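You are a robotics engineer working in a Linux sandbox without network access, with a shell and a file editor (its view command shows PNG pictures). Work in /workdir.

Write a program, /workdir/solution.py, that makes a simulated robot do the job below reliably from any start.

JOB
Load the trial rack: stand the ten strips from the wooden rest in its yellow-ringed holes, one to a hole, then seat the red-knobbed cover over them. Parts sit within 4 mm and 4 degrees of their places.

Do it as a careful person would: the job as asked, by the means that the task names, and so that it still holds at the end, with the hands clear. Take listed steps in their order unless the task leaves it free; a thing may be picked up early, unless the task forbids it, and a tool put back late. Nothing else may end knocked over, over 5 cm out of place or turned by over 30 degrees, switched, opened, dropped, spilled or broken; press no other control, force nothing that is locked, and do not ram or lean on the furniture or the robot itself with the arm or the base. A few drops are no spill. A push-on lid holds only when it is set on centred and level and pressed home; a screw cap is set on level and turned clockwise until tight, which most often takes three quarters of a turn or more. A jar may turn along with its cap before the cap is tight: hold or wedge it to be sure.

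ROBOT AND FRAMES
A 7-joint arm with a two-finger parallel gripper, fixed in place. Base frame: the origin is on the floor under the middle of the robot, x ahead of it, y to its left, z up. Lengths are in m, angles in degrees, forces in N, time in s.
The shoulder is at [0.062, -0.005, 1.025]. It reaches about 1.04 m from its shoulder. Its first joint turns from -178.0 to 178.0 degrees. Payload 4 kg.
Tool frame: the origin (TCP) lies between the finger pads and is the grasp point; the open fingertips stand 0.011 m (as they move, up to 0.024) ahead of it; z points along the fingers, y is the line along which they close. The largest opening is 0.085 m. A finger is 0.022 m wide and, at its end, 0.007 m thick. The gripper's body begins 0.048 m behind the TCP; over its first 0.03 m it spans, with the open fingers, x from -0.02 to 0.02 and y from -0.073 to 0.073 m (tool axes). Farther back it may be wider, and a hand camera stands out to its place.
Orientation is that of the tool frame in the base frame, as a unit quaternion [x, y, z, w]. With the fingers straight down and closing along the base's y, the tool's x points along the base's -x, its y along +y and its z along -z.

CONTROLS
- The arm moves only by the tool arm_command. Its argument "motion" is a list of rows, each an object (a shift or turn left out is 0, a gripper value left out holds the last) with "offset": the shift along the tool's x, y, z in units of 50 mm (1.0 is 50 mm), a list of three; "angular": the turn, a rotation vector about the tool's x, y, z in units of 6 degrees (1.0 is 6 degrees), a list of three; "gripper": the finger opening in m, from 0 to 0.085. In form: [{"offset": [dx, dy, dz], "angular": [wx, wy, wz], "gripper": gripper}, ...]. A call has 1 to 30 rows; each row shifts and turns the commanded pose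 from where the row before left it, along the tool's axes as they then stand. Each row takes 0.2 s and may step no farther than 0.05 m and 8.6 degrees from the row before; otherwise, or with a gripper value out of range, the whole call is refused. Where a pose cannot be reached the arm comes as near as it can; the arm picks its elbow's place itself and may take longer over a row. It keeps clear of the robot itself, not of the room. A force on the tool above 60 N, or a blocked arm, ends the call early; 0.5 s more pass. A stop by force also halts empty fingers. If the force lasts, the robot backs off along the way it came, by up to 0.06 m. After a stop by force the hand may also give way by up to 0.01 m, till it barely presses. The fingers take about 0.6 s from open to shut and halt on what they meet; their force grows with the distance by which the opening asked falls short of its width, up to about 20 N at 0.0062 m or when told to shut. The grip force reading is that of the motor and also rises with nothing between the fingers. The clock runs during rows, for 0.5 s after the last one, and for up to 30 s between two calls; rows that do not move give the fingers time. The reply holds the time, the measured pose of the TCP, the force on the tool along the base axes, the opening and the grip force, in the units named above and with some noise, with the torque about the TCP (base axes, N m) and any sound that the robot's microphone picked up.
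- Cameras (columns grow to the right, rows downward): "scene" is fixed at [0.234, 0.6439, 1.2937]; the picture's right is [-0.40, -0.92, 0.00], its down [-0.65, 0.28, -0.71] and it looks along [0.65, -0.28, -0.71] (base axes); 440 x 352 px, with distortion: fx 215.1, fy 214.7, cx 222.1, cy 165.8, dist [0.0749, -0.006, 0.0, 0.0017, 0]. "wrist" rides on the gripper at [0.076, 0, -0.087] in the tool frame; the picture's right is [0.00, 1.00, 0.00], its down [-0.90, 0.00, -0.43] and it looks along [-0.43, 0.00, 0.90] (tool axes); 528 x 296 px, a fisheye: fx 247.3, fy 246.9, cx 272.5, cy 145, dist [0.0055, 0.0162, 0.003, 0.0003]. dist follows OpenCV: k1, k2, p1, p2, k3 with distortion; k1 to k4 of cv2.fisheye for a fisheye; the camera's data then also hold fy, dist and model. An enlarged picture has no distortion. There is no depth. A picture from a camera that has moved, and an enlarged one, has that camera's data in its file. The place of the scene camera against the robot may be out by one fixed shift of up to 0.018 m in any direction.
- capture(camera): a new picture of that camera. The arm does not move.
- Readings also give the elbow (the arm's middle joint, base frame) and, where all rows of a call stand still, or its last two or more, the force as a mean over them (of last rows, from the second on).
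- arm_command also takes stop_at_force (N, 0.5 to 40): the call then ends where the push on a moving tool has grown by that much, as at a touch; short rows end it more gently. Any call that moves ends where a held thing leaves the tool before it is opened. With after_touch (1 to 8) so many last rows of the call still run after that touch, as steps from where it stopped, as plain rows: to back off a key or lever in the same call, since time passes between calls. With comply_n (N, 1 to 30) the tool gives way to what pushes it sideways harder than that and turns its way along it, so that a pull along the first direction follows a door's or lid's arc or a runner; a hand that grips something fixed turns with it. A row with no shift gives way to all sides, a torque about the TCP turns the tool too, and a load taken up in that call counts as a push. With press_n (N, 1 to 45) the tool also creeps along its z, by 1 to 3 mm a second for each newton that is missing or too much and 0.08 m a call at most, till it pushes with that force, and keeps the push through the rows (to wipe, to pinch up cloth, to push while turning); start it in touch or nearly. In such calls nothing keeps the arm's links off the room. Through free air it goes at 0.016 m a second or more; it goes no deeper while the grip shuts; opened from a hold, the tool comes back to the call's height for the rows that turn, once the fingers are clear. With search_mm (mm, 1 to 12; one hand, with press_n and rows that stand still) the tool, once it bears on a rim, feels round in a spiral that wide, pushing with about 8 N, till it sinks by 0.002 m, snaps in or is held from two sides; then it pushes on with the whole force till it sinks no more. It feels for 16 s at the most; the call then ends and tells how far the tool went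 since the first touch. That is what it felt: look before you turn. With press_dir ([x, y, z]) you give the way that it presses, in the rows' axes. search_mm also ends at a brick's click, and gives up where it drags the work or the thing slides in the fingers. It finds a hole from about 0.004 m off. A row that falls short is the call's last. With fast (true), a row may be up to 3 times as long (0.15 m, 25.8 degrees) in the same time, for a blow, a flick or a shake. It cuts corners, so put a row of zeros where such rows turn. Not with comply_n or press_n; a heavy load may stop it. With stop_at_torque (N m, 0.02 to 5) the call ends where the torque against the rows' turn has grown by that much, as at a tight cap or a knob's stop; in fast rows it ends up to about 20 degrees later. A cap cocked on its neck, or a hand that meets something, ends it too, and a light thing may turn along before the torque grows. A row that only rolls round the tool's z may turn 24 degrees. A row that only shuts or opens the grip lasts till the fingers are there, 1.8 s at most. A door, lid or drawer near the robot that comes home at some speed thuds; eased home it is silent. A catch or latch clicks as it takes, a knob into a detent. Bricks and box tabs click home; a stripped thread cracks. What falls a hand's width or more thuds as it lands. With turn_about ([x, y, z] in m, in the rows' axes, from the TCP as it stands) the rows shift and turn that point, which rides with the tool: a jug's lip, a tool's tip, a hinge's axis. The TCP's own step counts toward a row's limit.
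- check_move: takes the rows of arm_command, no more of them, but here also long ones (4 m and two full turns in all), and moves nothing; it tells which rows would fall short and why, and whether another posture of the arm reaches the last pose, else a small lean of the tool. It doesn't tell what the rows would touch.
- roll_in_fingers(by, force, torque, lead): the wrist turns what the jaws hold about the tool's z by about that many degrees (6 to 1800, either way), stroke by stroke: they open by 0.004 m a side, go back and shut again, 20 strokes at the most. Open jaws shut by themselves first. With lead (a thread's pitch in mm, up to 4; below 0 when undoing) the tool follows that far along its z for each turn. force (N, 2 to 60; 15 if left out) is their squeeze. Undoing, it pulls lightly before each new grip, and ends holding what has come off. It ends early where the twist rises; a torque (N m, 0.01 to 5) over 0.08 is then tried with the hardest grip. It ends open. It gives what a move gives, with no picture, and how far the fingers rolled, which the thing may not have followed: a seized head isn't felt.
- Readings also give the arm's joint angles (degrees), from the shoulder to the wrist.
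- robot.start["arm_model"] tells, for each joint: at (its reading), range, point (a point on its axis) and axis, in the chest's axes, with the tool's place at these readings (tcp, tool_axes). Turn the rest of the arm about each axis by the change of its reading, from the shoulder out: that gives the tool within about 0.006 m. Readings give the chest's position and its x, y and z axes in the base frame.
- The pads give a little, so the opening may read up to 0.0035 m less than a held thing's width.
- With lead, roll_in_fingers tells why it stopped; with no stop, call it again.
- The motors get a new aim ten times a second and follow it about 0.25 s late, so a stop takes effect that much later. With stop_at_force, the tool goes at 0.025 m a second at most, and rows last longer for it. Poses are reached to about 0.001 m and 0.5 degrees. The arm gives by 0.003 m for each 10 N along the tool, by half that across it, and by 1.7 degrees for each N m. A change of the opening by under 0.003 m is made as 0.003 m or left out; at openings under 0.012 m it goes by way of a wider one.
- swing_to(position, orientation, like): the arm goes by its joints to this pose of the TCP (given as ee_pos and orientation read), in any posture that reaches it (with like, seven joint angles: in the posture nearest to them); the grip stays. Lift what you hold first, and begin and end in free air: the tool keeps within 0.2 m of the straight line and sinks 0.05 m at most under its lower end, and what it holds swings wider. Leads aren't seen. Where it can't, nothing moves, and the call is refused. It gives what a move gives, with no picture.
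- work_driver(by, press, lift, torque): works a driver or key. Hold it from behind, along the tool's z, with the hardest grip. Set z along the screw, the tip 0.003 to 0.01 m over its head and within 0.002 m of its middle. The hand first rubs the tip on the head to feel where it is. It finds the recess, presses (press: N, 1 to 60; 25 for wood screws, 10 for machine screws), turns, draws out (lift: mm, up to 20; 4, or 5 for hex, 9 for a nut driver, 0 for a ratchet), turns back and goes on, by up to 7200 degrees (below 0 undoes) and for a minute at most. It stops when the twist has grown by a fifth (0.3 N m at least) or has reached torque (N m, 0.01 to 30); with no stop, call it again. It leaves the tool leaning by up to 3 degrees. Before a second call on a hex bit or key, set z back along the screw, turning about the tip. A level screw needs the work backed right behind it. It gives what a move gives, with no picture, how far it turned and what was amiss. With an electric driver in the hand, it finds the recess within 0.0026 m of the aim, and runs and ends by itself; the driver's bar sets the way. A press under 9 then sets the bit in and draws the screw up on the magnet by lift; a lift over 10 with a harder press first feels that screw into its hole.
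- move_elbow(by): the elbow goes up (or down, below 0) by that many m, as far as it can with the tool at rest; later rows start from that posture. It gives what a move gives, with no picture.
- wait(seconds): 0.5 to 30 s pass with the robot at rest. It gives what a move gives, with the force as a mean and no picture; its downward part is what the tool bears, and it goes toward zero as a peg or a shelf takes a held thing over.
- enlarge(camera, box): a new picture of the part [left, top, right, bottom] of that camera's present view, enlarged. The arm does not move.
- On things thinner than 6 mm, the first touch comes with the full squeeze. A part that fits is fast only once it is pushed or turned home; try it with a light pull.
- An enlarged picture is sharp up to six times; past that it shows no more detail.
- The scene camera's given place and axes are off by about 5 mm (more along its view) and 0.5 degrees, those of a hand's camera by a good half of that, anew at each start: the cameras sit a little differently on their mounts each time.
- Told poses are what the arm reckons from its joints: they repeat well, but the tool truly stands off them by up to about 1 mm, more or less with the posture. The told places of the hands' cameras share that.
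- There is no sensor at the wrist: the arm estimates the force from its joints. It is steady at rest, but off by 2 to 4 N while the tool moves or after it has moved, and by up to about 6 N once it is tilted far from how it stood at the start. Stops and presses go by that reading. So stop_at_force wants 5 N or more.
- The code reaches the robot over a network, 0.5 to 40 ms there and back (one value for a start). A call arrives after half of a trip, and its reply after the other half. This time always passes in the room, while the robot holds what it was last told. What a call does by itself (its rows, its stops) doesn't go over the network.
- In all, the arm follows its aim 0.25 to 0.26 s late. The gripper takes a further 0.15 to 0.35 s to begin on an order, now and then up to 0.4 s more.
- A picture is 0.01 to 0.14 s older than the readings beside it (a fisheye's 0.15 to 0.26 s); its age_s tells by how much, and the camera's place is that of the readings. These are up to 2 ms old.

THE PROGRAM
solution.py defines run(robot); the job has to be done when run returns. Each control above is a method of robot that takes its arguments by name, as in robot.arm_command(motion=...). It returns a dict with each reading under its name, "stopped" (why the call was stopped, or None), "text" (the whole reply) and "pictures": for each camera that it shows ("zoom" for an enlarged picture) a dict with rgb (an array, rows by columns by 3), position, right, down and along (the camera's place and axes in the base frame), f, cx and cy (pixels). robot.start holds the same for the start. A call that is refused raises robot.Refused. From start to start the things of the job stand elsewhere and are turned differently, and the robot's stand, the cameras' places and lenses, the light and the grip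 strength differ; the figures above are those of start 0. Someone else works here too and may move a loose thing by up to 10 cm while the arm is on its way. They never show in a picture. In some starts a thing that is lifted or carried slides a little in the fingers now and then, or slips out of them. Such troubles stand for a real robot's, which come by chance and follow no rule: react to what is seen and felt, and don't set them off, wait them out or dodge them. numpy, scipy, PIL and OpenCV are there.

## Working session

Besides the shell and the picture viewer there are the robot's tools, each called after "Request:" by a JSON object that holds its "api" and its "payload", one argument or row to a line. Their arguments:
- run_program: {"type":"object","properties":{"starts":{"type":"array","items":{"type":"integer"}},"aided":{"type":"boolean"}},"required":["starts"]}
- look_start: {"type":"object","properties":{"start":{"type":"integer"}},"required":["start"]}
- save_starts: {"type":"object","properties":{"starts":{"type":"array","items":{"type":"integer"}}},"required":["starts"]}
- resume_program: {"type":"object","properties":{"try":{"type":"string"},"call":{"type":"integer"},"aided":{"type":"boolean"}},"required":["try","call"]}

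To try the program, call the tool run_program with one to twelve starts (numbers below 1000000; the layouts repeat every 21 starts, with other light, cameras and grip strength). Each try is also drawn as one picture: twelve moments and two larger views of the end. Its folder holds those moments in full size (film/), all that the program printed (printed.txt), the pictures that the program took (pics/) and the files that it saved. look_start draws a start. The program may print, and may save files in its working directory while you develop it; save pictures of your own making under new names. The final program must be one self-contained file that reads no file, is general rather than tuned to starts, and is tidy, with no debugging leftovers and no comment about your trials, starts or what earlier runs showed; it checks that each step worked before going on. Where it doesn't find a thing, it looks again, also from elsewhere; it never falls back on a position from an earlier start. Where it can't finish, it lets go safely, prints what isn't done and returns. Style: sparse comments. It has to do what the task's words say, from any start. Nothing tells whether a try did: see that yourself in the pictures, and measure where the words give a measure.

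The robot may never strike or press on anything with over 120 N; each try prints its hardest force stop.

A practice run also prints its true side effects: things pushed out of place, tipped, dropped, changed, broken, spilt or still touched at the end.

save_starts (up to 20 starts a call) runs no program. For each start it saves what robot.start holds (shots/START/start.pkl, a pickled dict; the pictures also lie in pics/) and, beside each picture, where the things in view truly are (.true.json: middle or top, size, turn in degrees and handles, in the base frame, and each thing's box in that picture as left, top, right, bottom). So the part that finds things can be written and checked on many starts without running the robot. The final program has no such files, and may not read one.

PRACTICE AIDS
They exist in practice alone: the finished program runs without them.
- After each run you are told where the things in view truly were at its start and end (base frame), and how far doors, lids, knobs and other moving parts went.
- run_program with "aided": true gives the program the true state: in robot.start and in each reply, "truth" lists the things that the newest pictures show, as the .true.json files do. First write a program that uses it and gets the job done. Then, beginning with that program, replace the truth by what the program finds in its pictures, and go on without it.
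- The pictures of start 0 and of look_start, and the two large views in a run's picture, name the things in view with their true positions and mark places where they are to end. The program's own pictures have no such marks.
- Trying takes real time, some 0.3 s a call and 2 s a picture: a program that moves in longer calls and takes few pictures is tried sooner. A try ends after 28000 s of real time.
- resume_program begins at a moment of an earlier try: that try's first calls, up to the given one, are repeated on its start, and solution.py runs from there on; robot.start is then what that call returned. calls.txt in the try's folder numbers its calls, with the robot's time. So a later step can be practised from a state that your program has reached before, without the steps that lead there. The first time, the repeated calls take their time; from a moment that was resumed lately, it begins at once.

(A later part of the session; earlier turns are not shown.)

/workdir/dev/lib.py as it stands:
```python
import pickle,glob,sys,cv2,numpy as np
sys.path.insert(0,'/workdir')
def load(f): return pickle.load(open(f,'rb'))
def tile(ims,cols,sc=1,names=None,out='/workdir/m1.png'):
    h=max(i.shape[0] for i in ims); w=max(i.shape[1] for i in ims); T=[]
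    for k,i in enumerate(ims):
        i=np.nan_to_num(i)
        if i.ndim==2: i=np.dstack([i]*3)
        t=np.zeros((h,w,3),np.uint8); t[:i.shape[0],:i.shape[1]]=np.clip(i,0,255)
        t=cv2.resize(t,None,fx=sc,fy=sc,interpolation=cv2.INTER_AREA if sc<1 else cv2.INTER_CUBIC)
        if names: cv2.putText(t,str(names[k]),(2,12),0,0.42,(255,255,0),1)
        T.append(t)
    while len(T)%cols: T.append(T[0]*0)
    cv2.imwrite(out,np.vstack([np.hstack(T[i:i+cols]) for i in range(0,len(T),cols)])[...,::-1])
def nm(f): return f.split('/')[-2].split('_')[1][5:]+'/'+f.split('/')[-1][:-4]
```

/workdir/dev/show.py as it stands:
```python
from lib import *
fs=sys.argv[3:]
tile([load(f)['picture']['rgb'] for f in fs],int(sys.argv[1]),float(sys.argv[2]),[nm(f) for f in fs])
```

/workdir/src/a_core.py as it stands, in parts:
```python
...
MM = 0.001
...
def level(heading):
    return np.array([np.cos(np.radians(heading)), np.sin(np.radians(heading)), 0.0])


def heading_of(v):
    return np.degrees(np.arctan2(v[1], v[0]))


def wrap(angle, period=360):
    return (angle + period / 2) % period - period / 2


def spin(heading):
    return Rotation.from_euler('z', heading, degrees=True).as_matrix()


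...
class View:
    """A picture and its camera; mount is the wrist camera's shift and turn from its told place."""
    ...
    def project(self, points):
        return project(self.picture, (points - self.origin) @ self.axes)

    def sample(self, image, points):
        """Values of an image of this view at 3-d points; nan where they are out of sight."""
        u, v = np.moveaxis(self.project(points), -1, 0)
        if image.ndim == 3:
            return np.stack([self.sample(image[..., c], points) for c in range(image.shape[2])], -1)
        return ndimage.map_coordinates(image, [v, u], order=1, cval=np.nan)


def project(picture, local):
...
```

View /workdir/m1.png

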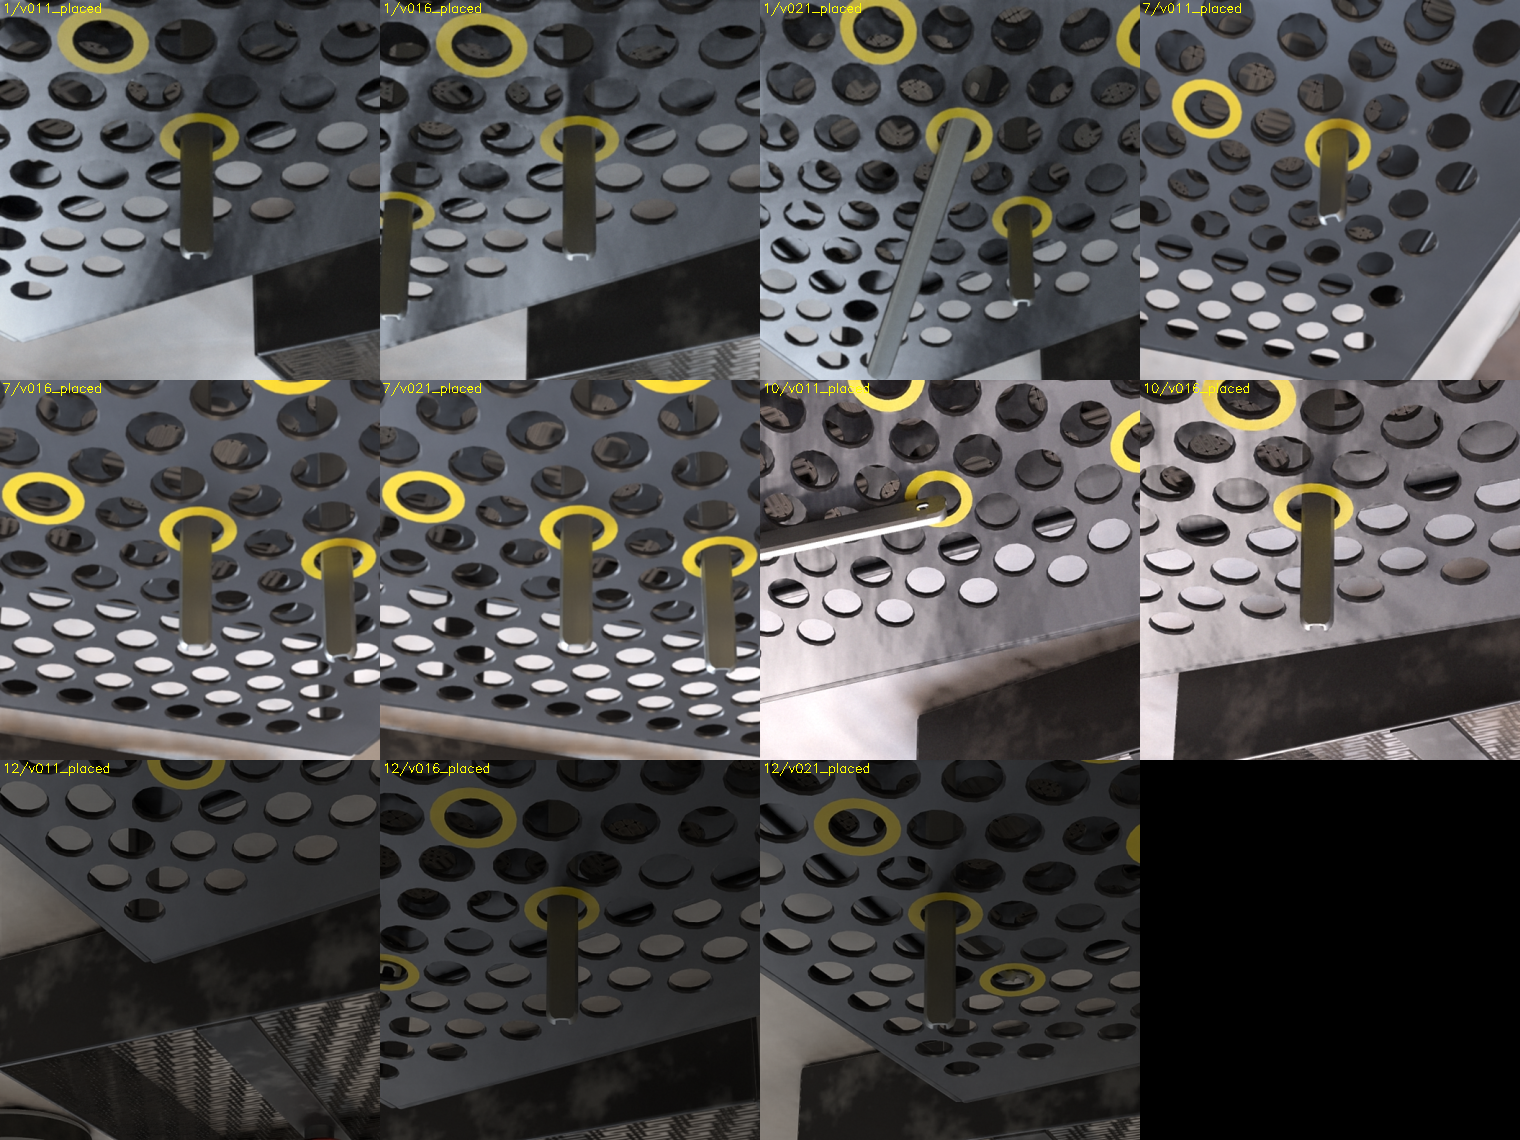

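```bash
cd /workdir && cat > dev/t1.py <<'EOF'
from lib import *
np.set_printoptions(precision=1,suppress=True)
for s in (1,7,10,12,18,19):
    fs=sorted(glob.glob(f'runs/012_start{s}/v*.pkl'))
    for a,b in zip(fs,fs[1:]):
        if 'over' in a and 'placed' in b:
            A,B=load(a),load(b)
            pa,Ra=A['pose']; pb,Rb=B['pose']
            tip=A['mid']+0.032*A['ax']
            print(nm(a),'tip-hole at over',(pa+Ra@tip-A['hole'])*1e3,'depth reached',(pb+Rb@tip-A['hole']-[0,0,0.06])*1e3)
EOF
python3 dev/t1.py; sed -n 30,41p runs/012_start10/calls.txt;  sed -n 30,41p runs/012_start12/calls.txt
```

```text
1/v010_over tip-hole at over [ 0.  -0.2 19.9] depth reached [  0.6  -0.3 -42.2]
1/v015_over tip-hole at over [-0.1  0.1 19.6] depth reached [ -0.3  -0.7 -43.2]
1/v020_over tip-hole at over [-0.1 -0.5 19.9] depth reached [-0.1 -0.3 -0.2]
7/v010_over tip-hole at over [ 0.4  0.4 20.1] depth reached [-0.  0.  1.]
7/v015_over tip-hole at over [-0.7  0.3 19.6] depth reached [ -0.2  -0.3 -42.3]
7/v020_over tip-hole at over [-0.3 -0.1 20.3] depth reached [ -0.3   0.2 -43. ]
10/v010_over tip-hole at over [ 0.2 -0.2 19.9] depth reached [1.1 0.1 0.7]
10/v015_over tip-hole at over [-0.7  0.2 19.9] depth reached [ -0.    0.2 -42.9]
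12/v010_over tip-hole at over [ 0.5 -0.4 20.1] depth reached [ 0.8 -0.  -0.5]
12/v015_over tip-hole at over [ 0.1 -0.3 19.9] depth reached [  0.8  -0.1 -42.6]
12/v020_over tip-hole at over [-0.4 -0.3 20.1] depth reached [  0.   -0.5 -42.9]
18/v010_over tip-hole at over [-0.6 -0.3 19.7] depth reached [ -0.7   0.1 -31.2]
18/v015_over tip-hole at over [-0.1 -0.1 19.7] depth reached [  0.4  -0.3 -42.5]
18/v020_over tip-hole at over [ 0.4 -0.4 19.6] depth reached [  0.5  -0.3 -42.2]
19/v010_over tip-hole at over [-0.2  0.3 19.8] depth reached [ -0.5   0.3 -30.6]
19/v015_over tip-hole at over [-0.3 -0.1 20.2] depth reached [ -0.5   0.5 -42.8]
19/v020_over tip-hole at over [ 0.7 -0.2 19.7] depth reached [  0.2  -0.3 -43. ]
30 50.5 s enlarge
31 52.8 s arm_command
32 52.9 s enlarge
33 59.3 s swing_to
34 60.6 s arm_command
35 60.6 s enlarge
36 61.8 s arm_command
37 63.3 s arm_command
38 64.4 s arm_command
39 65.9 s arm_command
40 66.0 s enlarge
41 67.1 s arm_command
30 47.7 s enlarge
31 49.8 s arm_command
32 49.8 s enlarge
33 56.9 s swing_to
34 58.2 s arm_command
35 58.2 s enlarge
36 59.3 s arm_command
37 60.6 s arm_command
38 62.2 s arm_command
39 63.7 s arm_command
40 63.7 s enlarge
41 64.9 s arm_command
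```

```bash
cd /workdir && python3 dev/show.py 6 0.5 $(for s in 1 7 10 12 18 19; do ls runs/012_start$s/v00[789]_*.pkl runs/012_start$s/v01[234]_*.pkl; done)
```

```text
(no output)
```

View /workdir/m1.png

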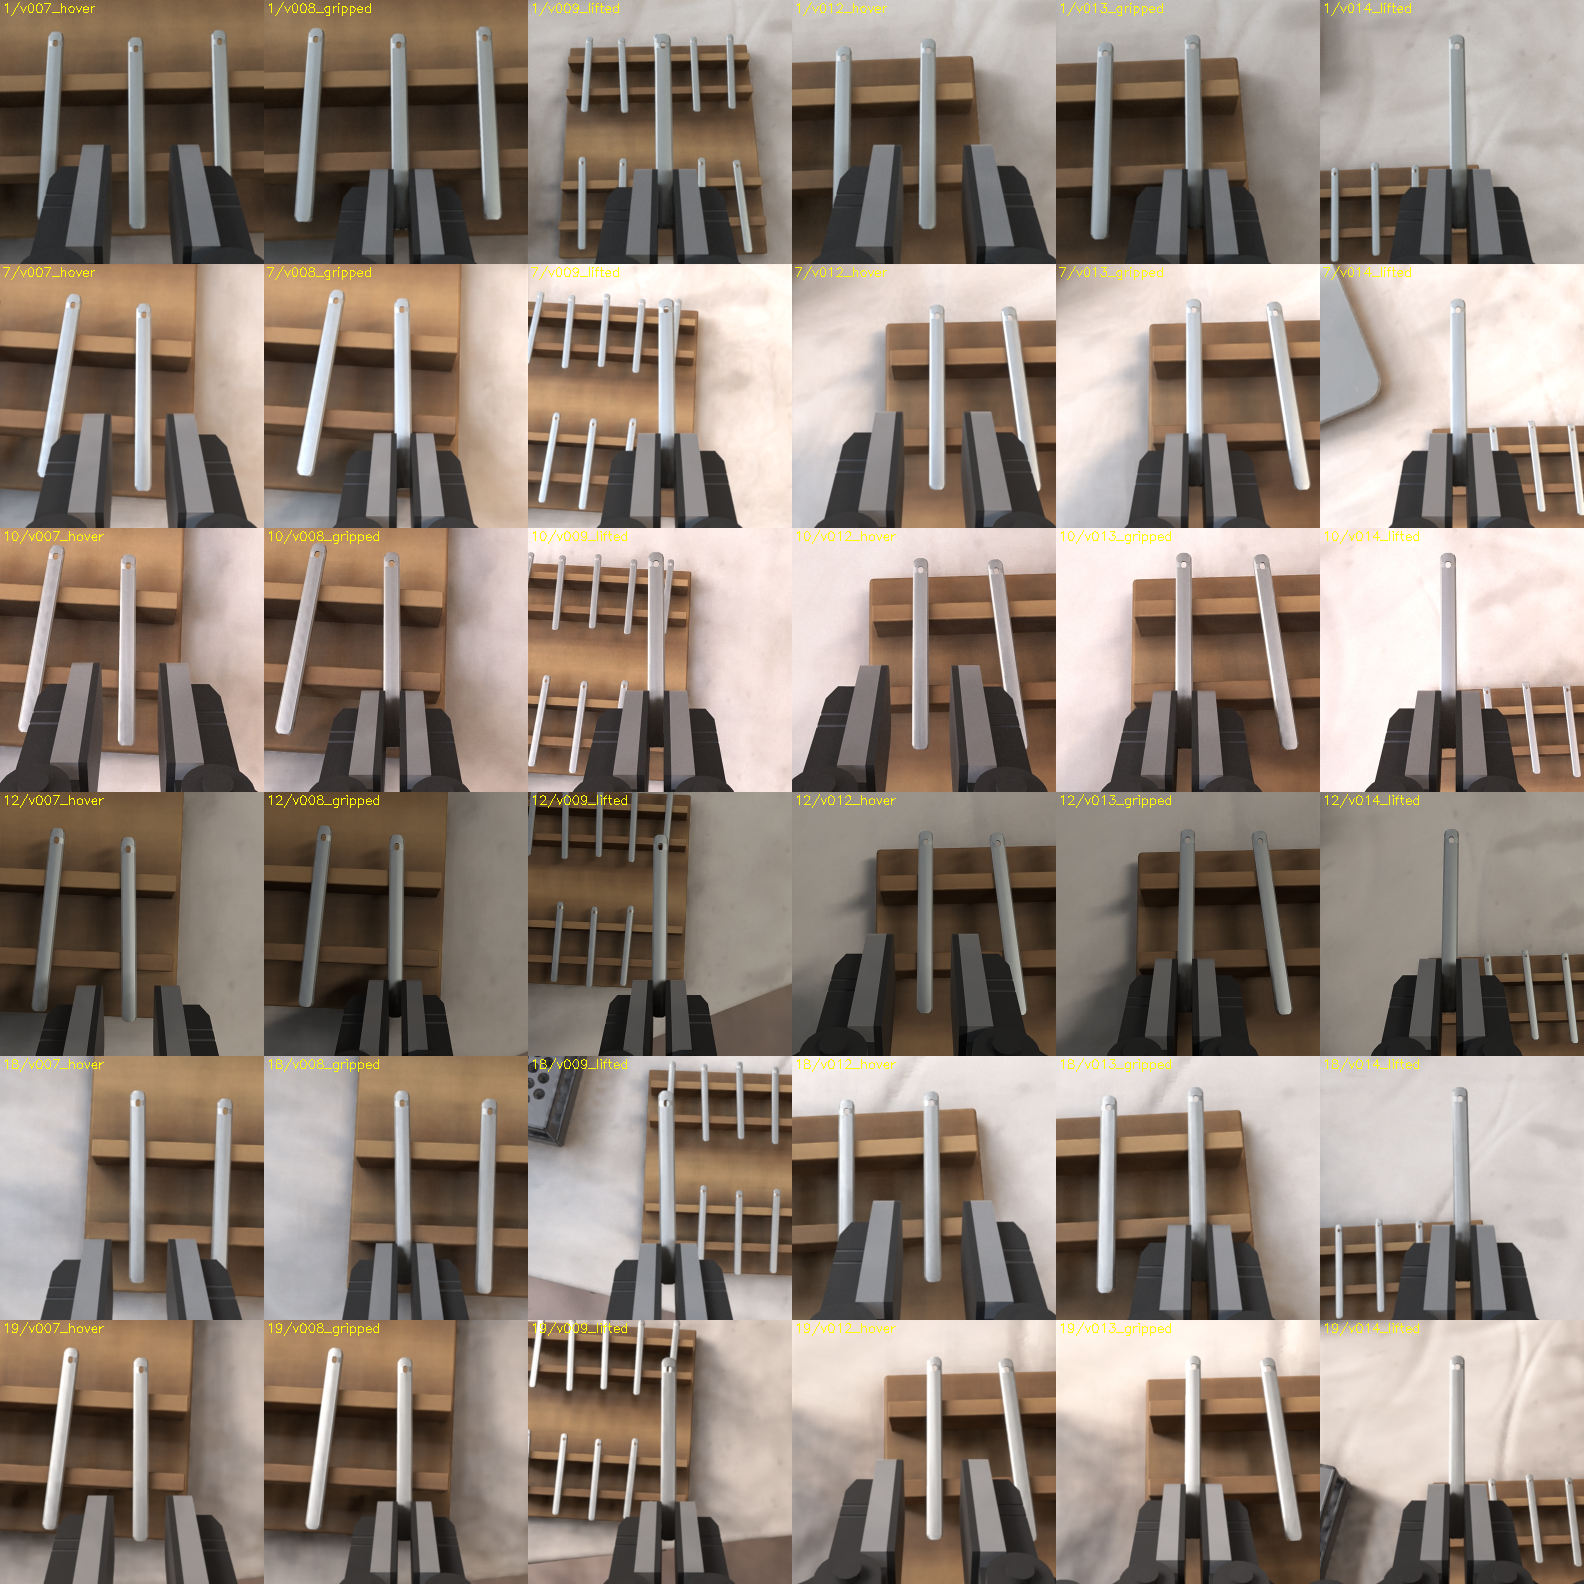

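```bash
cd /workdir && python3 dev/show.py 5 0.6 $(for s in 1 7 10 12 18 19; do ls runs/012_start$s/v00[2-6]_*.pkl; done)
```

```text
(no output)
```

View /workdir/m1.png

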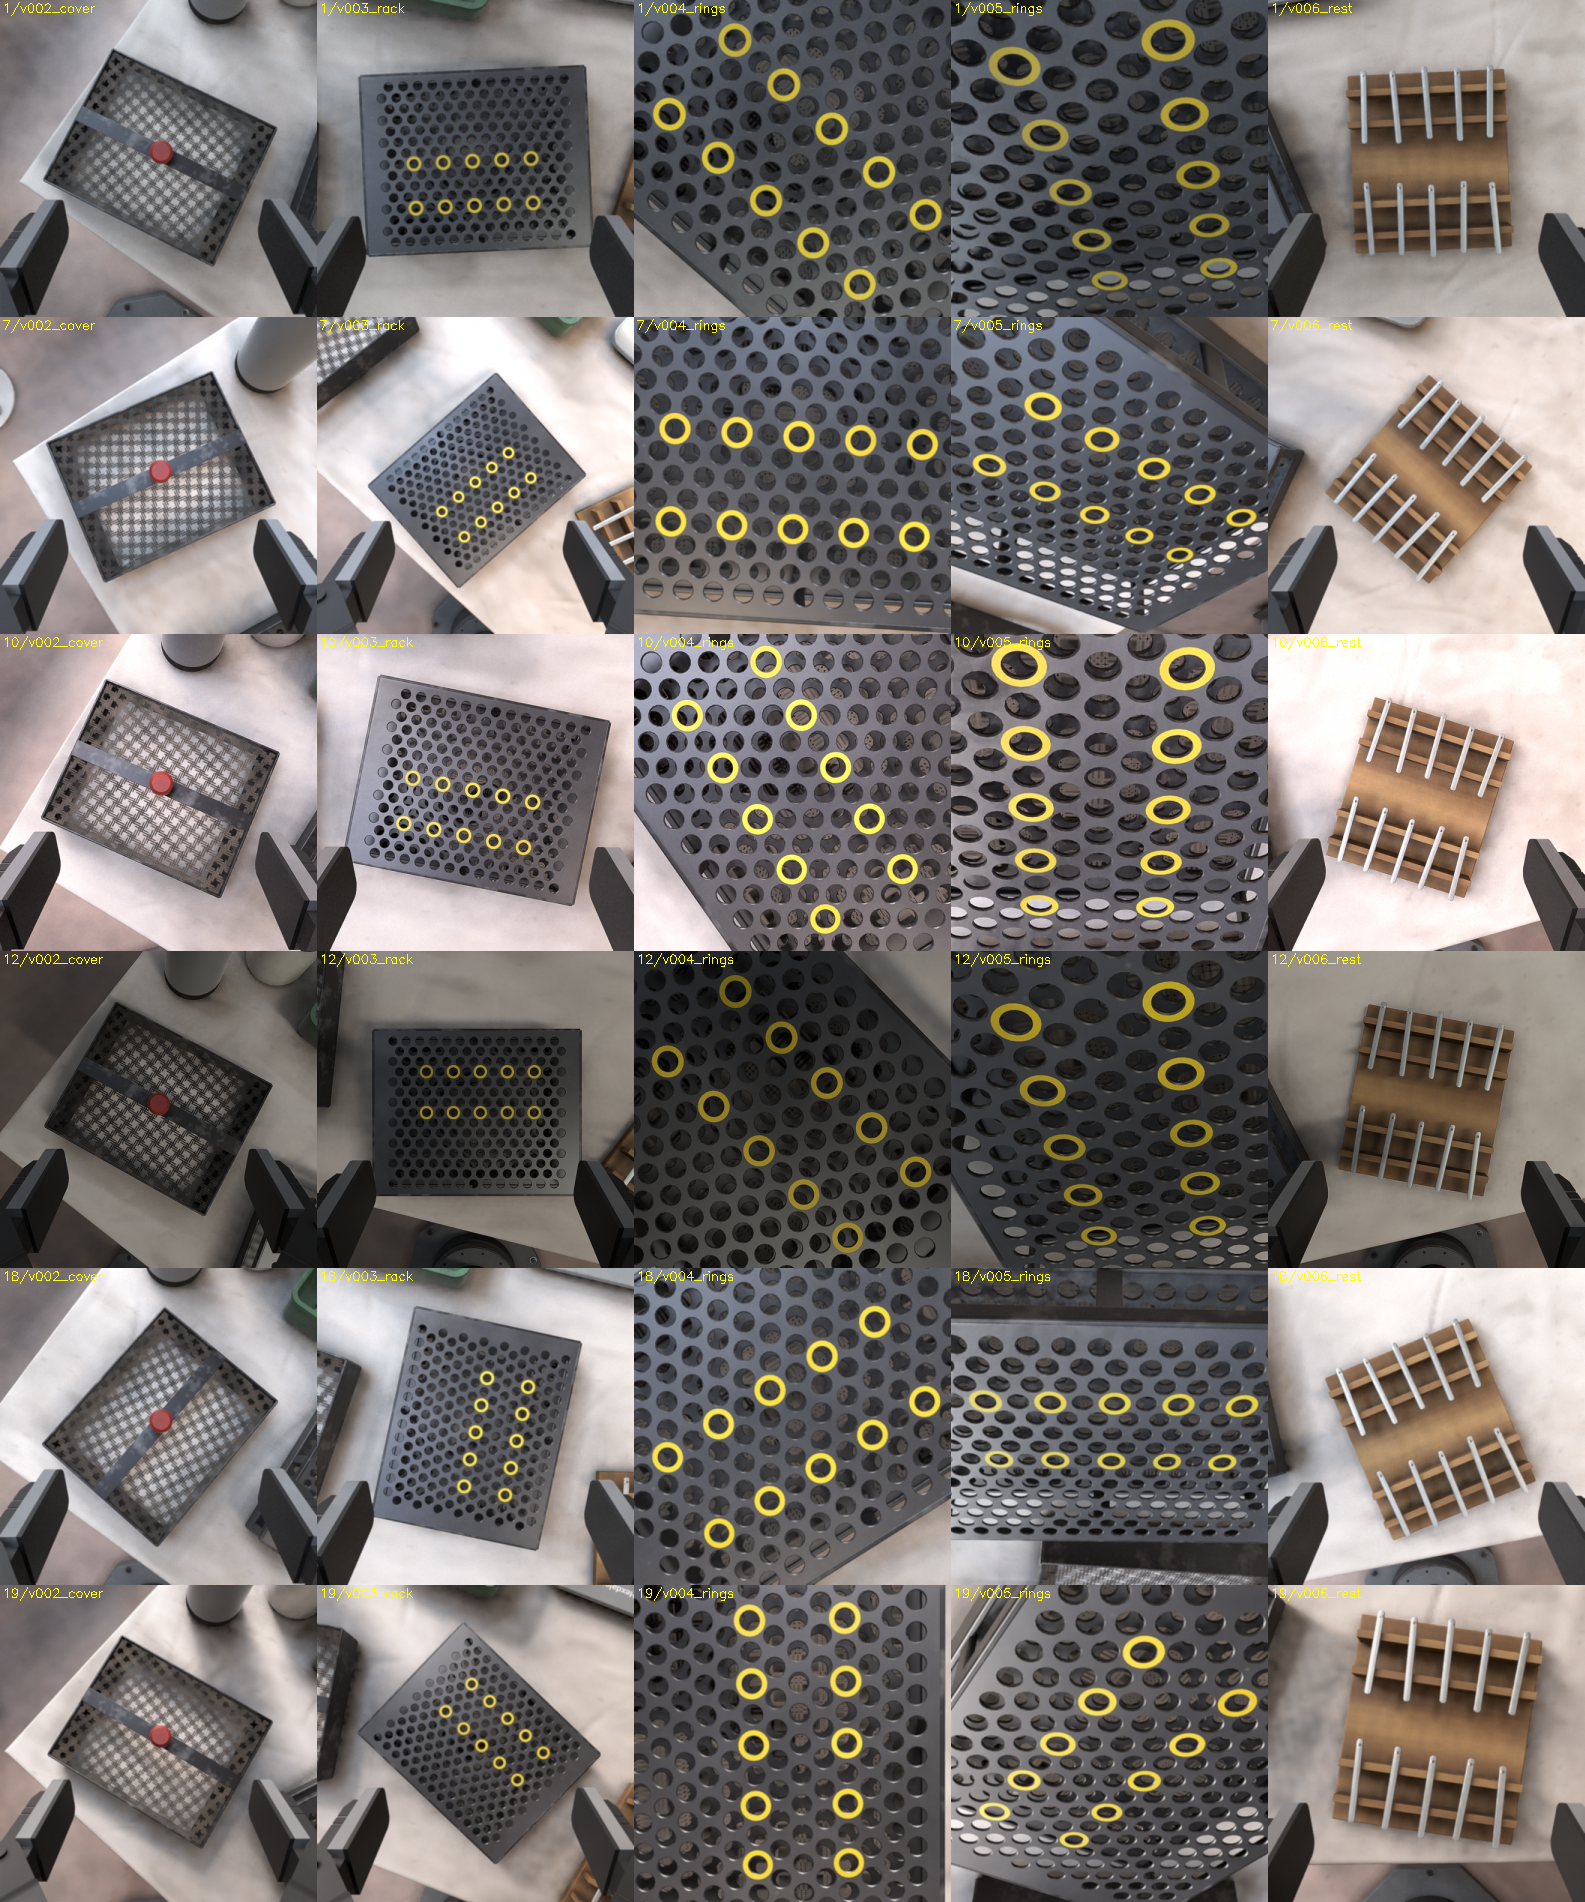

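```bash
cd /workdir && cat > src/b_vision.py <<'EOF'


# The things of the job, each about its own middle.
TABLE = 0.75
RACK_TOP = TABLE + 0.050
RACK_HALF = np.array([0.100, 0.080])
RINGS = np.array([[0.00325 + 0.026 * i, y, 0] for y in (0, 0.0393) for i in range(-2, 3)])
RING_RADIUS = 0.0053


class Place:
    """Where a level thing stands and how it is turned."""

    def __init__(self, x, y, z, heading):
        self.centre, self.heading = np.array([x, y, z]), heading

    def __call__(self, local):
        return self.centre + np.asarray(local) @ spin(self.heading).T

    @property
    def values(self):
        return np.r_[self.centre, self.heading]


def lattice(xs, ys):
    return np.stack(np.meshgrid(xs, ys, [0.0], indexing='ij'), -1)[:, :, 0]


def around(centre, half, pitch):
    ticks = np.arange(-half, half + pitch / 2, pitch)
    return centre + lattice(ticks, ticks)


def disc(radius, size):
    return (np.hypot(*np.ogrid[-size:size + 1, -size:size + 1]) <= radius).astype(np.float32)


def mean_over(image, mask):
    return cv2.filter2D(image, -1, mask / mask.sum())


def peaks(score, apart, count):
    found = np.argwhere((score == ndimage.maximum_filter(score, apart)) & (score > 0))
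    return found[np.argsort(-score[tuple(found.T)])[:count]]


def yellowness(rgb):
    r, g, b = np.moveaxis(rgb, -1, 0)
    return np.minimum(2 * g - r - b, r - b) / (rgb.max(-1) + 25)


def find_rings(view, centre, half):
    """The ring pattern within that square. Its heading may be out by a half turn."""
    points = around(np.r_[centre[:2], RACK_TOP], half, MM)
    yellow = np.nan_to_num(view.sample(yellowness(view.rgb), points))
    score = mean_over(yellow, disc(6.5, 11) - disc(4, 11)) - np.maximum(
        mean_over(yellow, disc(11, 11) - disc(8.5, 11)), mean_over(yellow, disc(2.5, 11)))
    spots = points[tuple(peaks(score, 15, 30).T)]
    score = ndimage.maximum_filter(score, 5)
    best, found = 0.015, None
    for a in spots:
        for b in spots[np.abs(np.linalg.norm(spots - a, axis=1) - 0.052) < 0.005]:
            turned = RINGS @ spin(heading_of(b - a)).T
            for ring in turned:
                middle = (a + b) / 2 - ring
                index = ((middle + turned - points[0, 0])[:, :2] / MM).T
                value = np.sort(ndimage.map_coordinates(score, index, order=1))[1:7].mean()
                if value > best:
                    best, found = value, Place(*middle, heading_of(b - a))
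    return found


def ring_arcs(view, centre):
    """Round a ring, by direction: how yellow it is there and how far its band lies from centre."""
    ways = np.array([level(a) for a in range(0, 360, 10)])
    radii = np.arange(2.4, 8.5, 0.15) * MM
    r, g, b = np.moveaxis(view.sample(view.rgb, centre + ways[:, None] * radii[:, None]), -1, 0)
    yellow = np.nan_to_num((r + g) / 2 - b)
    yellow -= np.percentile(yellow, 25)
    strength = ndimage.uniform_filter1d(yellow, 7).max(1)
    band = np.clip(yellow - 0.5 * strength[:, None], 0, None) + 1e-6
    return ways, strength, band @ radii / band.sum(1)


def ring_centre(view, centre):
    for _ in range(4):
        ways, strength, radius = ring_arcs(view, centre)
        seen = strength > max(0.65 * np.percentile(strength, 75), 10)
        if seen.sum() < 20:
            return None
        terms = np.c_[ways[:, :2], np.ones(len(ways))]
        for _ in range(2):
            fit = np.linalg.lstsq(terms[seen], radius[seen], rcond=None)[0]
            error = np.abs(terms @ fit - radius)
            seen &= error < max(3 * np.median(error[seen]), 0.1 * MM)
        centre = centre + np.r_[fit[:2], 0]
    return centre if abs(fit[2] - RING_RADIUS) < 0.5 * MM and np.median(error) < 0.25 * MM else None


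def sight_rings(view, rack):
    """The rings that show near their expected places: their numbers and pixels."""
    centres = [ring_centre(view, p) for p in rack(RINGS)]
    which = [i for i, c in enumerate(centres) if c is not None]
    return which, view.project(np.array([centres[i] for i in which]).reshape(-1, 3))
EOF
cat >> dev/lib.py <<'EOF'
import types
def build():
    src=''.join(open(f'/workdir/src/{n}.py').read() for n in ('a_core','b_vision'))
    m=types.ModuleType('S'); exec(compile(src,'S','exec'),m.__dict__); return m
S=build(); globals().update({k:v for k,v in S.__dict__.items() if not k.startswith('__')})
np.set_printoptions(precision=2,suppress=True,linewidth=170)
def get(T,name): return [t for t in T if t['name']==name]
EOF
cat > dev/t2.py <<'EOF'
from lib import *
import time
for s in (1,7,10,12,18,19):
    D=[load(f) for f in sorted(glob.glob(f'runs/012_start{s}/v00[1345]_*.pkl'))]
    rk=get(D[1]['truth'],'trial rack')[0]
    t=time.time(); v=View(D[0]['picture']); r=find_rings(v,v.origin,0.45); print(s,r.values*[1e3,1e3,1e3,1],rk['centre'],rk['yaw'],time.time()-t)
    obs=[]
    for d in D[1:]:
        v=View(d['picture']); r=find_rings(v,r.centre,0.15)
        if abs(wrap(r.heading-rk['yaw']))>90: r=Place(*r(RINGS.mean(0)*2),r.heading+180)
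        w,uv=sight_rings(v,r); obs.append((d['picture'],w,uv))
    def res(x):
        rg=np.array([[0.00325+x[10]*i,y,0] for y in (0,x[11]) for i in range(-2,3)])
        P=Place(*x[6:10])(rg)
        return np.concatenate([((View(p,x[:6]).project(P[w])-uv)/p['f']*0.22/MM/0.1).ravel() for p,w,uv in obs]+[x[:3]/0.003,x[3:6]/0.005])
    o=least_squares(res,np.r_[np.zeros(6),r.values,0.026,0.0393],x_scale='jac')
    x=o.x; print('   n',[len(w) for _,w,_ in obs],'mount',x[:3]*1e3,np.degrees(x[3:6]),'rack err',(x[6:9]-rk['centre']-[0,0,.025])*1e3,round(wrap(x[9]-rk['yaw']),2),'grid',x[10:]*1e3,'rms mm',np.sqrt(np.mean(o.fun[:-6]**2))*0.1)
    v=View(D[2]['picture'],x[:6]); print('   radius',np.mean([np.median(ring_arcs(v,c)[2]) for c in Place(*x[6:10])(RINGS)])*1e3)
EOF
python3 dev/t2.py
```

```text
Traceback (most recent call last):
  File "/workdir/dev/t2.py", line 6, in <module>
    t=time.time(); v=View(D[0]['picture']); r=find_rings(v,v.origin,0.45); print(s,r.values*[1e3,1e3,1e3,1],rk['centre'],rk['yaw'],time.time()-t)
                                                                                   ^^^^^^^^
AttributeError: 'NoneType' object has no attribute 'values'
```

```bash
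cd /workdir && cat > dev/t3.py <<'EOF'
from lib import *
ims=[]
for s in (1,12,19):
    d=load(f'runs/012_start{s}/v001_overview.pkl'); rk=get(d['truth'],'trial rack')[0]
    v=View(d['picture']); pts=around(np.r_[rk['centre'][:2],0.8],0.2,MM)
    y=np.nan_to_num(v.sample(yellowness(v.rgb),pts))
    score = mean_over(y, disc(6.5, 11) - disc(4, 11)) - np.maximum(mean_over(y, disc(11, 11) - disc(8.5, 11)), mean_over(y, disc(2.5, 11)))
    print(score.max(), y.dtype, np.sort(score[tuple(peaks(score,15,30).T)]))
    ims+=[v.sample(v.rgb,pts),128+y*400,128+score*1000]
tile(ims,3,1.2)
EOF
python3 dev/t3.py
```

```text
0.021770652 float32 [0.01 0.01 0.01 0.01 0.01 0.01 0.01 0.01 0.01 0.01 0.01 0.01 0.01 0.01 0.01 0.01 0.01 0.01 0.02 0.02 0.02 0.02 0.02 0.02 0.02 0.02 0.02 0.02 0.02 0.02]
0.15146084 float32 [0.01 0.01 0.01 0.01 0.01 0.01 0.01 0.01 0.02 0.02 0.02 0.02 0.02 0.02 0.02 0.02 0.02 0.02 0.02 0.02 0.02 0.03 0.03 0.03 0.03 0.03 0.03 0.07 0.12 0.15]
0.017742693 float32 [0.01 0.01 0.01 0.01 0.01 0.01 0.01 0.01 0.01 0.01 0.01 0.01 0.01 0.01 0.01 0.01 0.01 0.01 0.01 0.01 0.01 0.01 0.01 0.01 0.01 0.02 0.02 0.02 0.02 0.02]
```

View /workdir/m1.png

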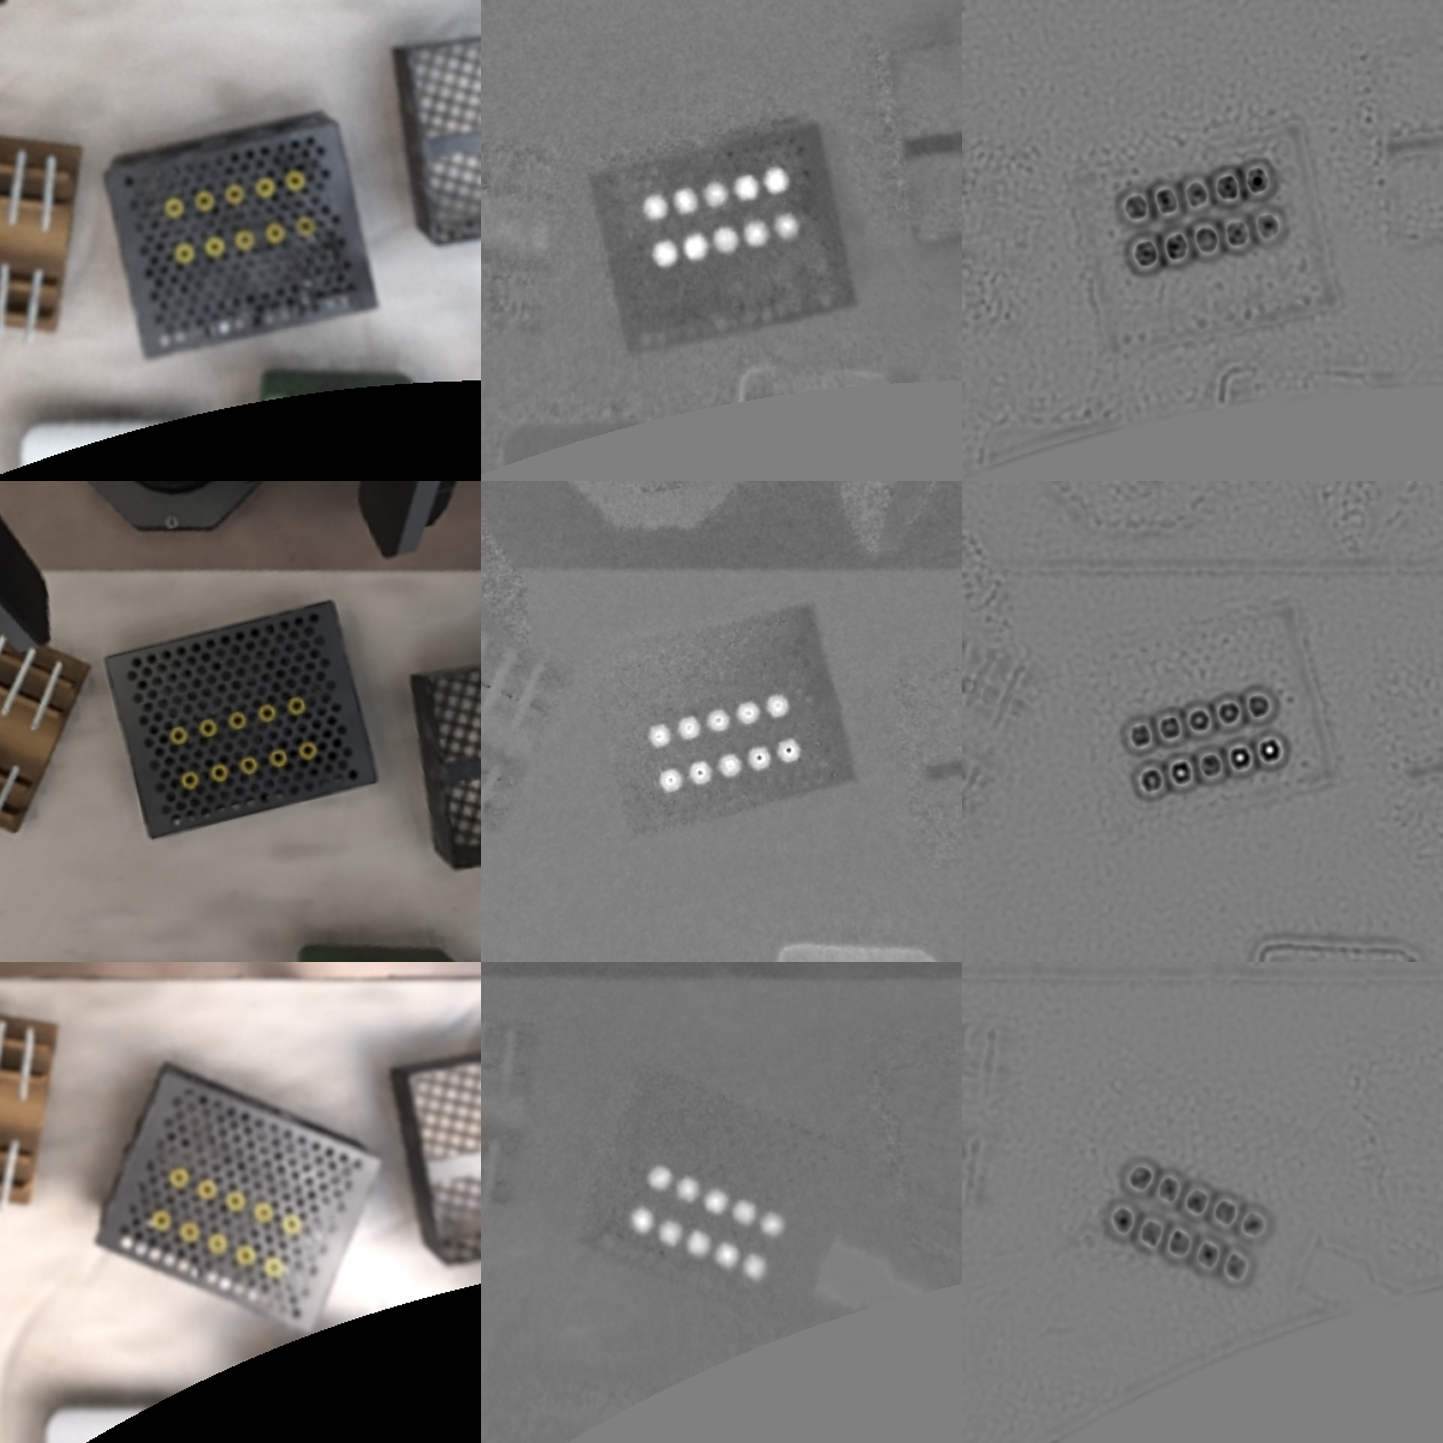

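```bash
cd /workdir && python3 - <<'EOF'
s=open('src/b_vision.py').read()
s=s.replace("""    score = mean_over(yellow, disc(6.5, 11) - disc(4, 11)) - np.maximum(
        mean_over(yellow, disc(11, 11) - disc(8.5, 11)), mean_over(yellow, disc(2.5, 11)))
""","""    score = mean_over(yellow, disc(6.5, 14)) - mean_over(yellow, disc(14, 14) - disc(10, 14))
""").replace("best, found = 0.015, None","best, found = 0.04, None")
open('src/b_vision.py','w').write(s)
EOF
python3 dev/t2.py
```

```text
1 [652.5  109.16 800.   -77.83] [0.692, 0.111, 0.775] 102.0 0.20479106903076172
   n [10, 10, 10] mount [-2.14 -1.55 -0.7 ] [-0.1   0.13 -0.01] rack err [-0.29  0.17 -1.52] 0.56 grid [26.18 39.68] rms mm 0.023460917689784158
   radius 5.3814759514979364
7 [ 482.07 -468.07  800.     84.29] [0.486, -0.47, 0.775] 84.0 0.15550589561462402
   n [10, 10, 10] mount [-1.83 -1.71  3.75] [ 0.36 -0.07 -0.02] rack err [-0.73 -0.05 -1.91] -0.38 grid [25.39 38.45] rms mm 0.02255256524412659
   radius 5.1242627887784495
10 [692.15 104.74 800.   -94.4 ] [0.724, 0.093, 0.775] 87.0 0.17004656791687012
   n [10, 10, 10] mount [0.43 0.86 0.3 ] [-0.2   0.39 -0.62] rack err [ 0.69 -1.14  0.93] 0.17 grid [26.01 39.42] rms mm 0.04790041149164775
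   radius 5.36214461623163
12 [561.41 127.49 800.   -75.14] [0.564, 0.127, 0.775] -76.0 0.14965462684631348
   n [10, 10, 10] mount [ 1.83 -0.37 -5.68] [ 0.17 -0.27  0.01] rack err [-0.15 -0.38  1.05] 0.05 grid [25.68 38.96] rms mm 0.023363374523150102
   radius 5.294017298333919
18 [ 640.61  135.86  800.   -178.92] [0.64, 0.135, 0.775] -179.0 0.12290811538696289
   n [10, 10, 10] mount [-1.57 -0.07  2.75] [0.22 0.01 0.14] rack err [0.13 0.84 0.32] 0.13 grid [25.67 38.83] rms mm 0.07156357585862391
   radius 5.230847238267583
19 [700.93 213.09 800.    67.99] [0.668, 0.235, 0.775] -113.0 0.12720561027526855
   n [10, 10, 10] mount [ 0.64 -0.61 -2.  ] [-0.02 -0.72 -0.31] rack err [ 0.11  0.29 -0.9 ] 0.6 grid [25.51 38.56] rms mm 0.10198609160772494
   radius 5.18916445246811
```

```bash
cd /workdir && cat > dev/t2.py <<'EOF'
from lib import *
import time
ALL=[]
for s in (1,7,10,12,18,19):
    D=[load(f) for f in sorted(glob.glob(f'runs/012_start{s}/v*.pkl')) if any(k in f for k in ('overview','rack','rings','check'))]
    rk=get(D[1]['truth'],'trial rack')[0]
    v=View(D[0]['picture']); r=find_rings(v,v.origin,0.45)
    obs=[]
    for d in D[1:]:
        v=View(d['picture']); r=find_rings(v,r.centre,0.15)
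        if abs(wrap(r.heading-rk['yaw']))>90: r=Place(*r(RINGS.mean(0)*2),r.heading+180)
        w,uv=sight_rings(v,r); obs.append((d['picture'],w,uv))
    print(s,[len(w) for _,w,_ in obs],rk['size'])
    # free pose per view: is the picture consistent with the told lens?
    for p,w,uv in obs:
        def res(x):
            rg=np.array([[0.00325+0.026*i,y,0] for y in (0,0.03936) for i in range(-2,3)])
            return (View(p,x[:6]).project(r(rg)[w])-uv).ravel()
        o=least_squares(res,np.zeros(6),x_scale='jac')
        v=View(p,o.x); v0=View(p)
        print('    rms px %.3f'%np.sqrt(np.mean(o.fun**2)),'f %.0f'%p['f'],'shift',o.x[:3]*1e3,'turn',np.degrees(o.x[3:]),'world turn',np.degrees(v0.axes@o.x[3:]),'dz %.2f'%((v.origin-v0.origin)[2]*1e3))
    def res(x):
        rg=np.array([[0.00325+0.026*i,y,0] for y in (0,0.03936) for i in range(-2,3)])
        P=Place(*x[6:10])(rg)
        return np.concatenate([((View(p,x[:6]).project(P[w])-uv)/p['f']*0.22/MM/0.1).ravel() for p,w,uv in obs]+[x[:3]/0.003,x[3:6]/0.005])
    o=least_squares(res,np.r_[np.zeros(6),r.values],x_scale='jac')
    x=o.x; print('   mount',x[:3]*1e3,np.degrees(x[3:6]),'rack err',(x[6:9]-rk['centre']-[0,0,.025])*1e3,round(wrap(x[9]-rk['yaw']),2),'rms mm',np.sqrt(np.mean(o.fun[:-6]**2))*0.1)
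EOF
python3 dev/t2.py
```

```text
1 [10, 10, 10, 10] [0.2, 0.16, 0.05]
    rms px 0.029 f 528 shift [-2.51  2.89 -0.41] turn [ 0.47 -0.09  0.41] world turn [ 0.17 -0.45 -0.41] dz 0.44
    rms px 0.062 f 910 shift [-4.58  0.22 -0.66] turn [0.34 0.2  0.4 ] world turn [ 0.14 -0.39 -0.38] dz 0.68
    rms px 0.033 f 1212 shift [0.85 0.17 0.96] turn [-0.17 -0.2   0.16] world turn [ 0.17  0.   -0.26] dz -0.49
    rms px 0.049 f 919 shift [ 0.75 -0.65  1.33] turn [-0.17 -0.11  0.31] world turn [ 0.19  0.09 -0.3 ] dz -1.43
   mount [-1.44 -3.43  2.57] [-0.43 -0.09  0.16] rack err [-0.22  0.53 -2.55] 0.32 rms mm 0.12124628608536688
7 [10, 10, 10, 10] [0.2, 0.16, 0.05]
    rms px 0.020 f 406 shift [-5.15 -0.71 -4.78] turn [0.4  0.01 0.32] world turn [-0.3  -0.26 -0.32] dz 4.75
    rms px 0.051 f 882 shift [-5.63 -2.58 -3.46] turn [0.37 0.15 0.32] world turn [-0.2  -0.36 -0.3 ] dz 3.21
    rms px 0.020 f 879 shift [ 0.88  1.01 -0.73] turn [ 0.27 -0.32  0.13] world turn [-0.23  0.17 -0.33] dz 1.24
    rms px 0.040 f 756 shift [ 0.8   1.04 -1.36] turn [ 0.3  -0.27  0.16] world turn [-0.21  0.24 -0.29] dz 1.71
   mount [-1.67 -1.15 -1.43] [ 0.54 -0.14  0.1 ] rack err [-0.25 -0.06 -2.17] -0.51 rms mm 0.09692103135469629
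10 [10, 10, 10, 8] [0.2, 0.16, 0.05]
    rms px 0.026 f 546 shift [3.62 0.44 1.26] turn [-0.08  0.02 -0.19] world turn [-0.03  0.08  0.19] dz -1.25
    rms px 0.060 f 867 shift [3.32 1.09 1.32] turn [-0.13  0.05 -0.2 ] world turn [-0.12  0.06  0.2 ] dz -1.21
    rms px 0.032 f 1266 shift [ 0.11 -0.53  0.63] turn [-0.21  0.14 -0.12] world turn [ 0.21 -0.01  0.18] dz -0.81
    rms px 0.032 f 950 shift [-0.22 -0.69  1.24] turn [-0.15  0.13 -0.03] world turn [0.16 0.05 0.11] dz -1.39
   mount [ 0.85 -1.04  2.07] [-0.53  0.22 -0.36] rack err [ 0.83 -0.69 -0.28] -0.09 rms mm 0.10862087538514179
12 [10, 10, 10, 10] [0.2, 0.16, 0.05]
    rms px 0.026 f 497 shift [ 0.07 -2.08 -8.12] turn [-0.02 -0.13  0.31] world turn [ 0.12  0.05 -0.31] dz 8.10
    rms px 0.054 f 926 shift [ 1.03 -1.79 -7.48] turn [ 0.17 -0.05  0.34] world turn [ 0.16 -0.07 -0.34] dz 7.27
    rms px 0.039 f 1238 shift [ 1.52 -1.19 -6.38] turn [ 0.   -0.39  0.21] world turn [ 0.01 -0.08 -0.44] dz 3.15
    rms px 0.041 f 935 shift [ 0.76  0.04 -6.17] turn [-0.01 -0.36  0.21] world turn [-0.   -0.14 -0.39] dz 4.71
   mount [ -2.46   2.15 -11.16] [ 0.45  0.86 -1.4 ] rack err [-0.72 -2.14  3.58] 1.72 rms mm 0.20407899761164638
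18 [10, 10, 10, 10] [0.2, 0.16, 0.05]
    rms px 0.022 f 497 shift [-3.33  0.3  -0.54] turn [ 0.03 -0.02  0.18] world turn [ 0.03 -0.02 -0.18] dz 0.53
    rms px 0.047 f 868 shift [-3.92 -0.36 -0.35] turn [0.19 0.04 0.18] world turn [ 0.13 -0.15 -0.17] dz 0.31
    rms px 0.014 f 841 shift [-0.11  0.09  1.96] turn [0.11 0.07 0.16] world turn [-0.11  0.16 -0.05] dz -1.18
    rms px 0.023 f 756 shift [0.23 0.35 1.72] turn [0.14 0.05 0.15] world turn [-0.12  0.15 -0.08] dz -1.08
   mount [-1.42  0.59 -0.23] [ 0.35 -0.03  0.16] rack err [0.1  0.94 0.69] 0.08 rms mm 0.09443538872907174
19 [10, 10, 10, 10] [0.2, 0.16, 0.05]
    rms px 0.018 f 458 shift [-2.04  1.01 -7.9 ] turn [-0.14 -0.33 -0.13] world turn [0.26 0.26 0.13] dz 7.90
    rms px 0.052 f 895 shift [-3.23  0.55 -7.01] turn [-0.09 -0.18 -0.13] world turn [-0.    0.21  0.11] dz 7.04
    rms px 0.030 f 1004 shift [ 1.16 -0.67 -7.47] turn [-0.21 -0.29 -0.22] world turn [ 0.28 -0.31 -0.09] dz 4.25
    rms px 0.112 f 936 shift [ 1.4  -0.75 -7.53] turn [-0.21 -0.31 -0.18] world turn [ 0.21 -0.35 -0.06] dz 5.23
   mount [ 0.53  0.39 -7.84] [ 0.08 -0.65 -0.28] rack err [-0.3  -0.03  0.24] 0.53 rms mm 0.11062697415705414
```

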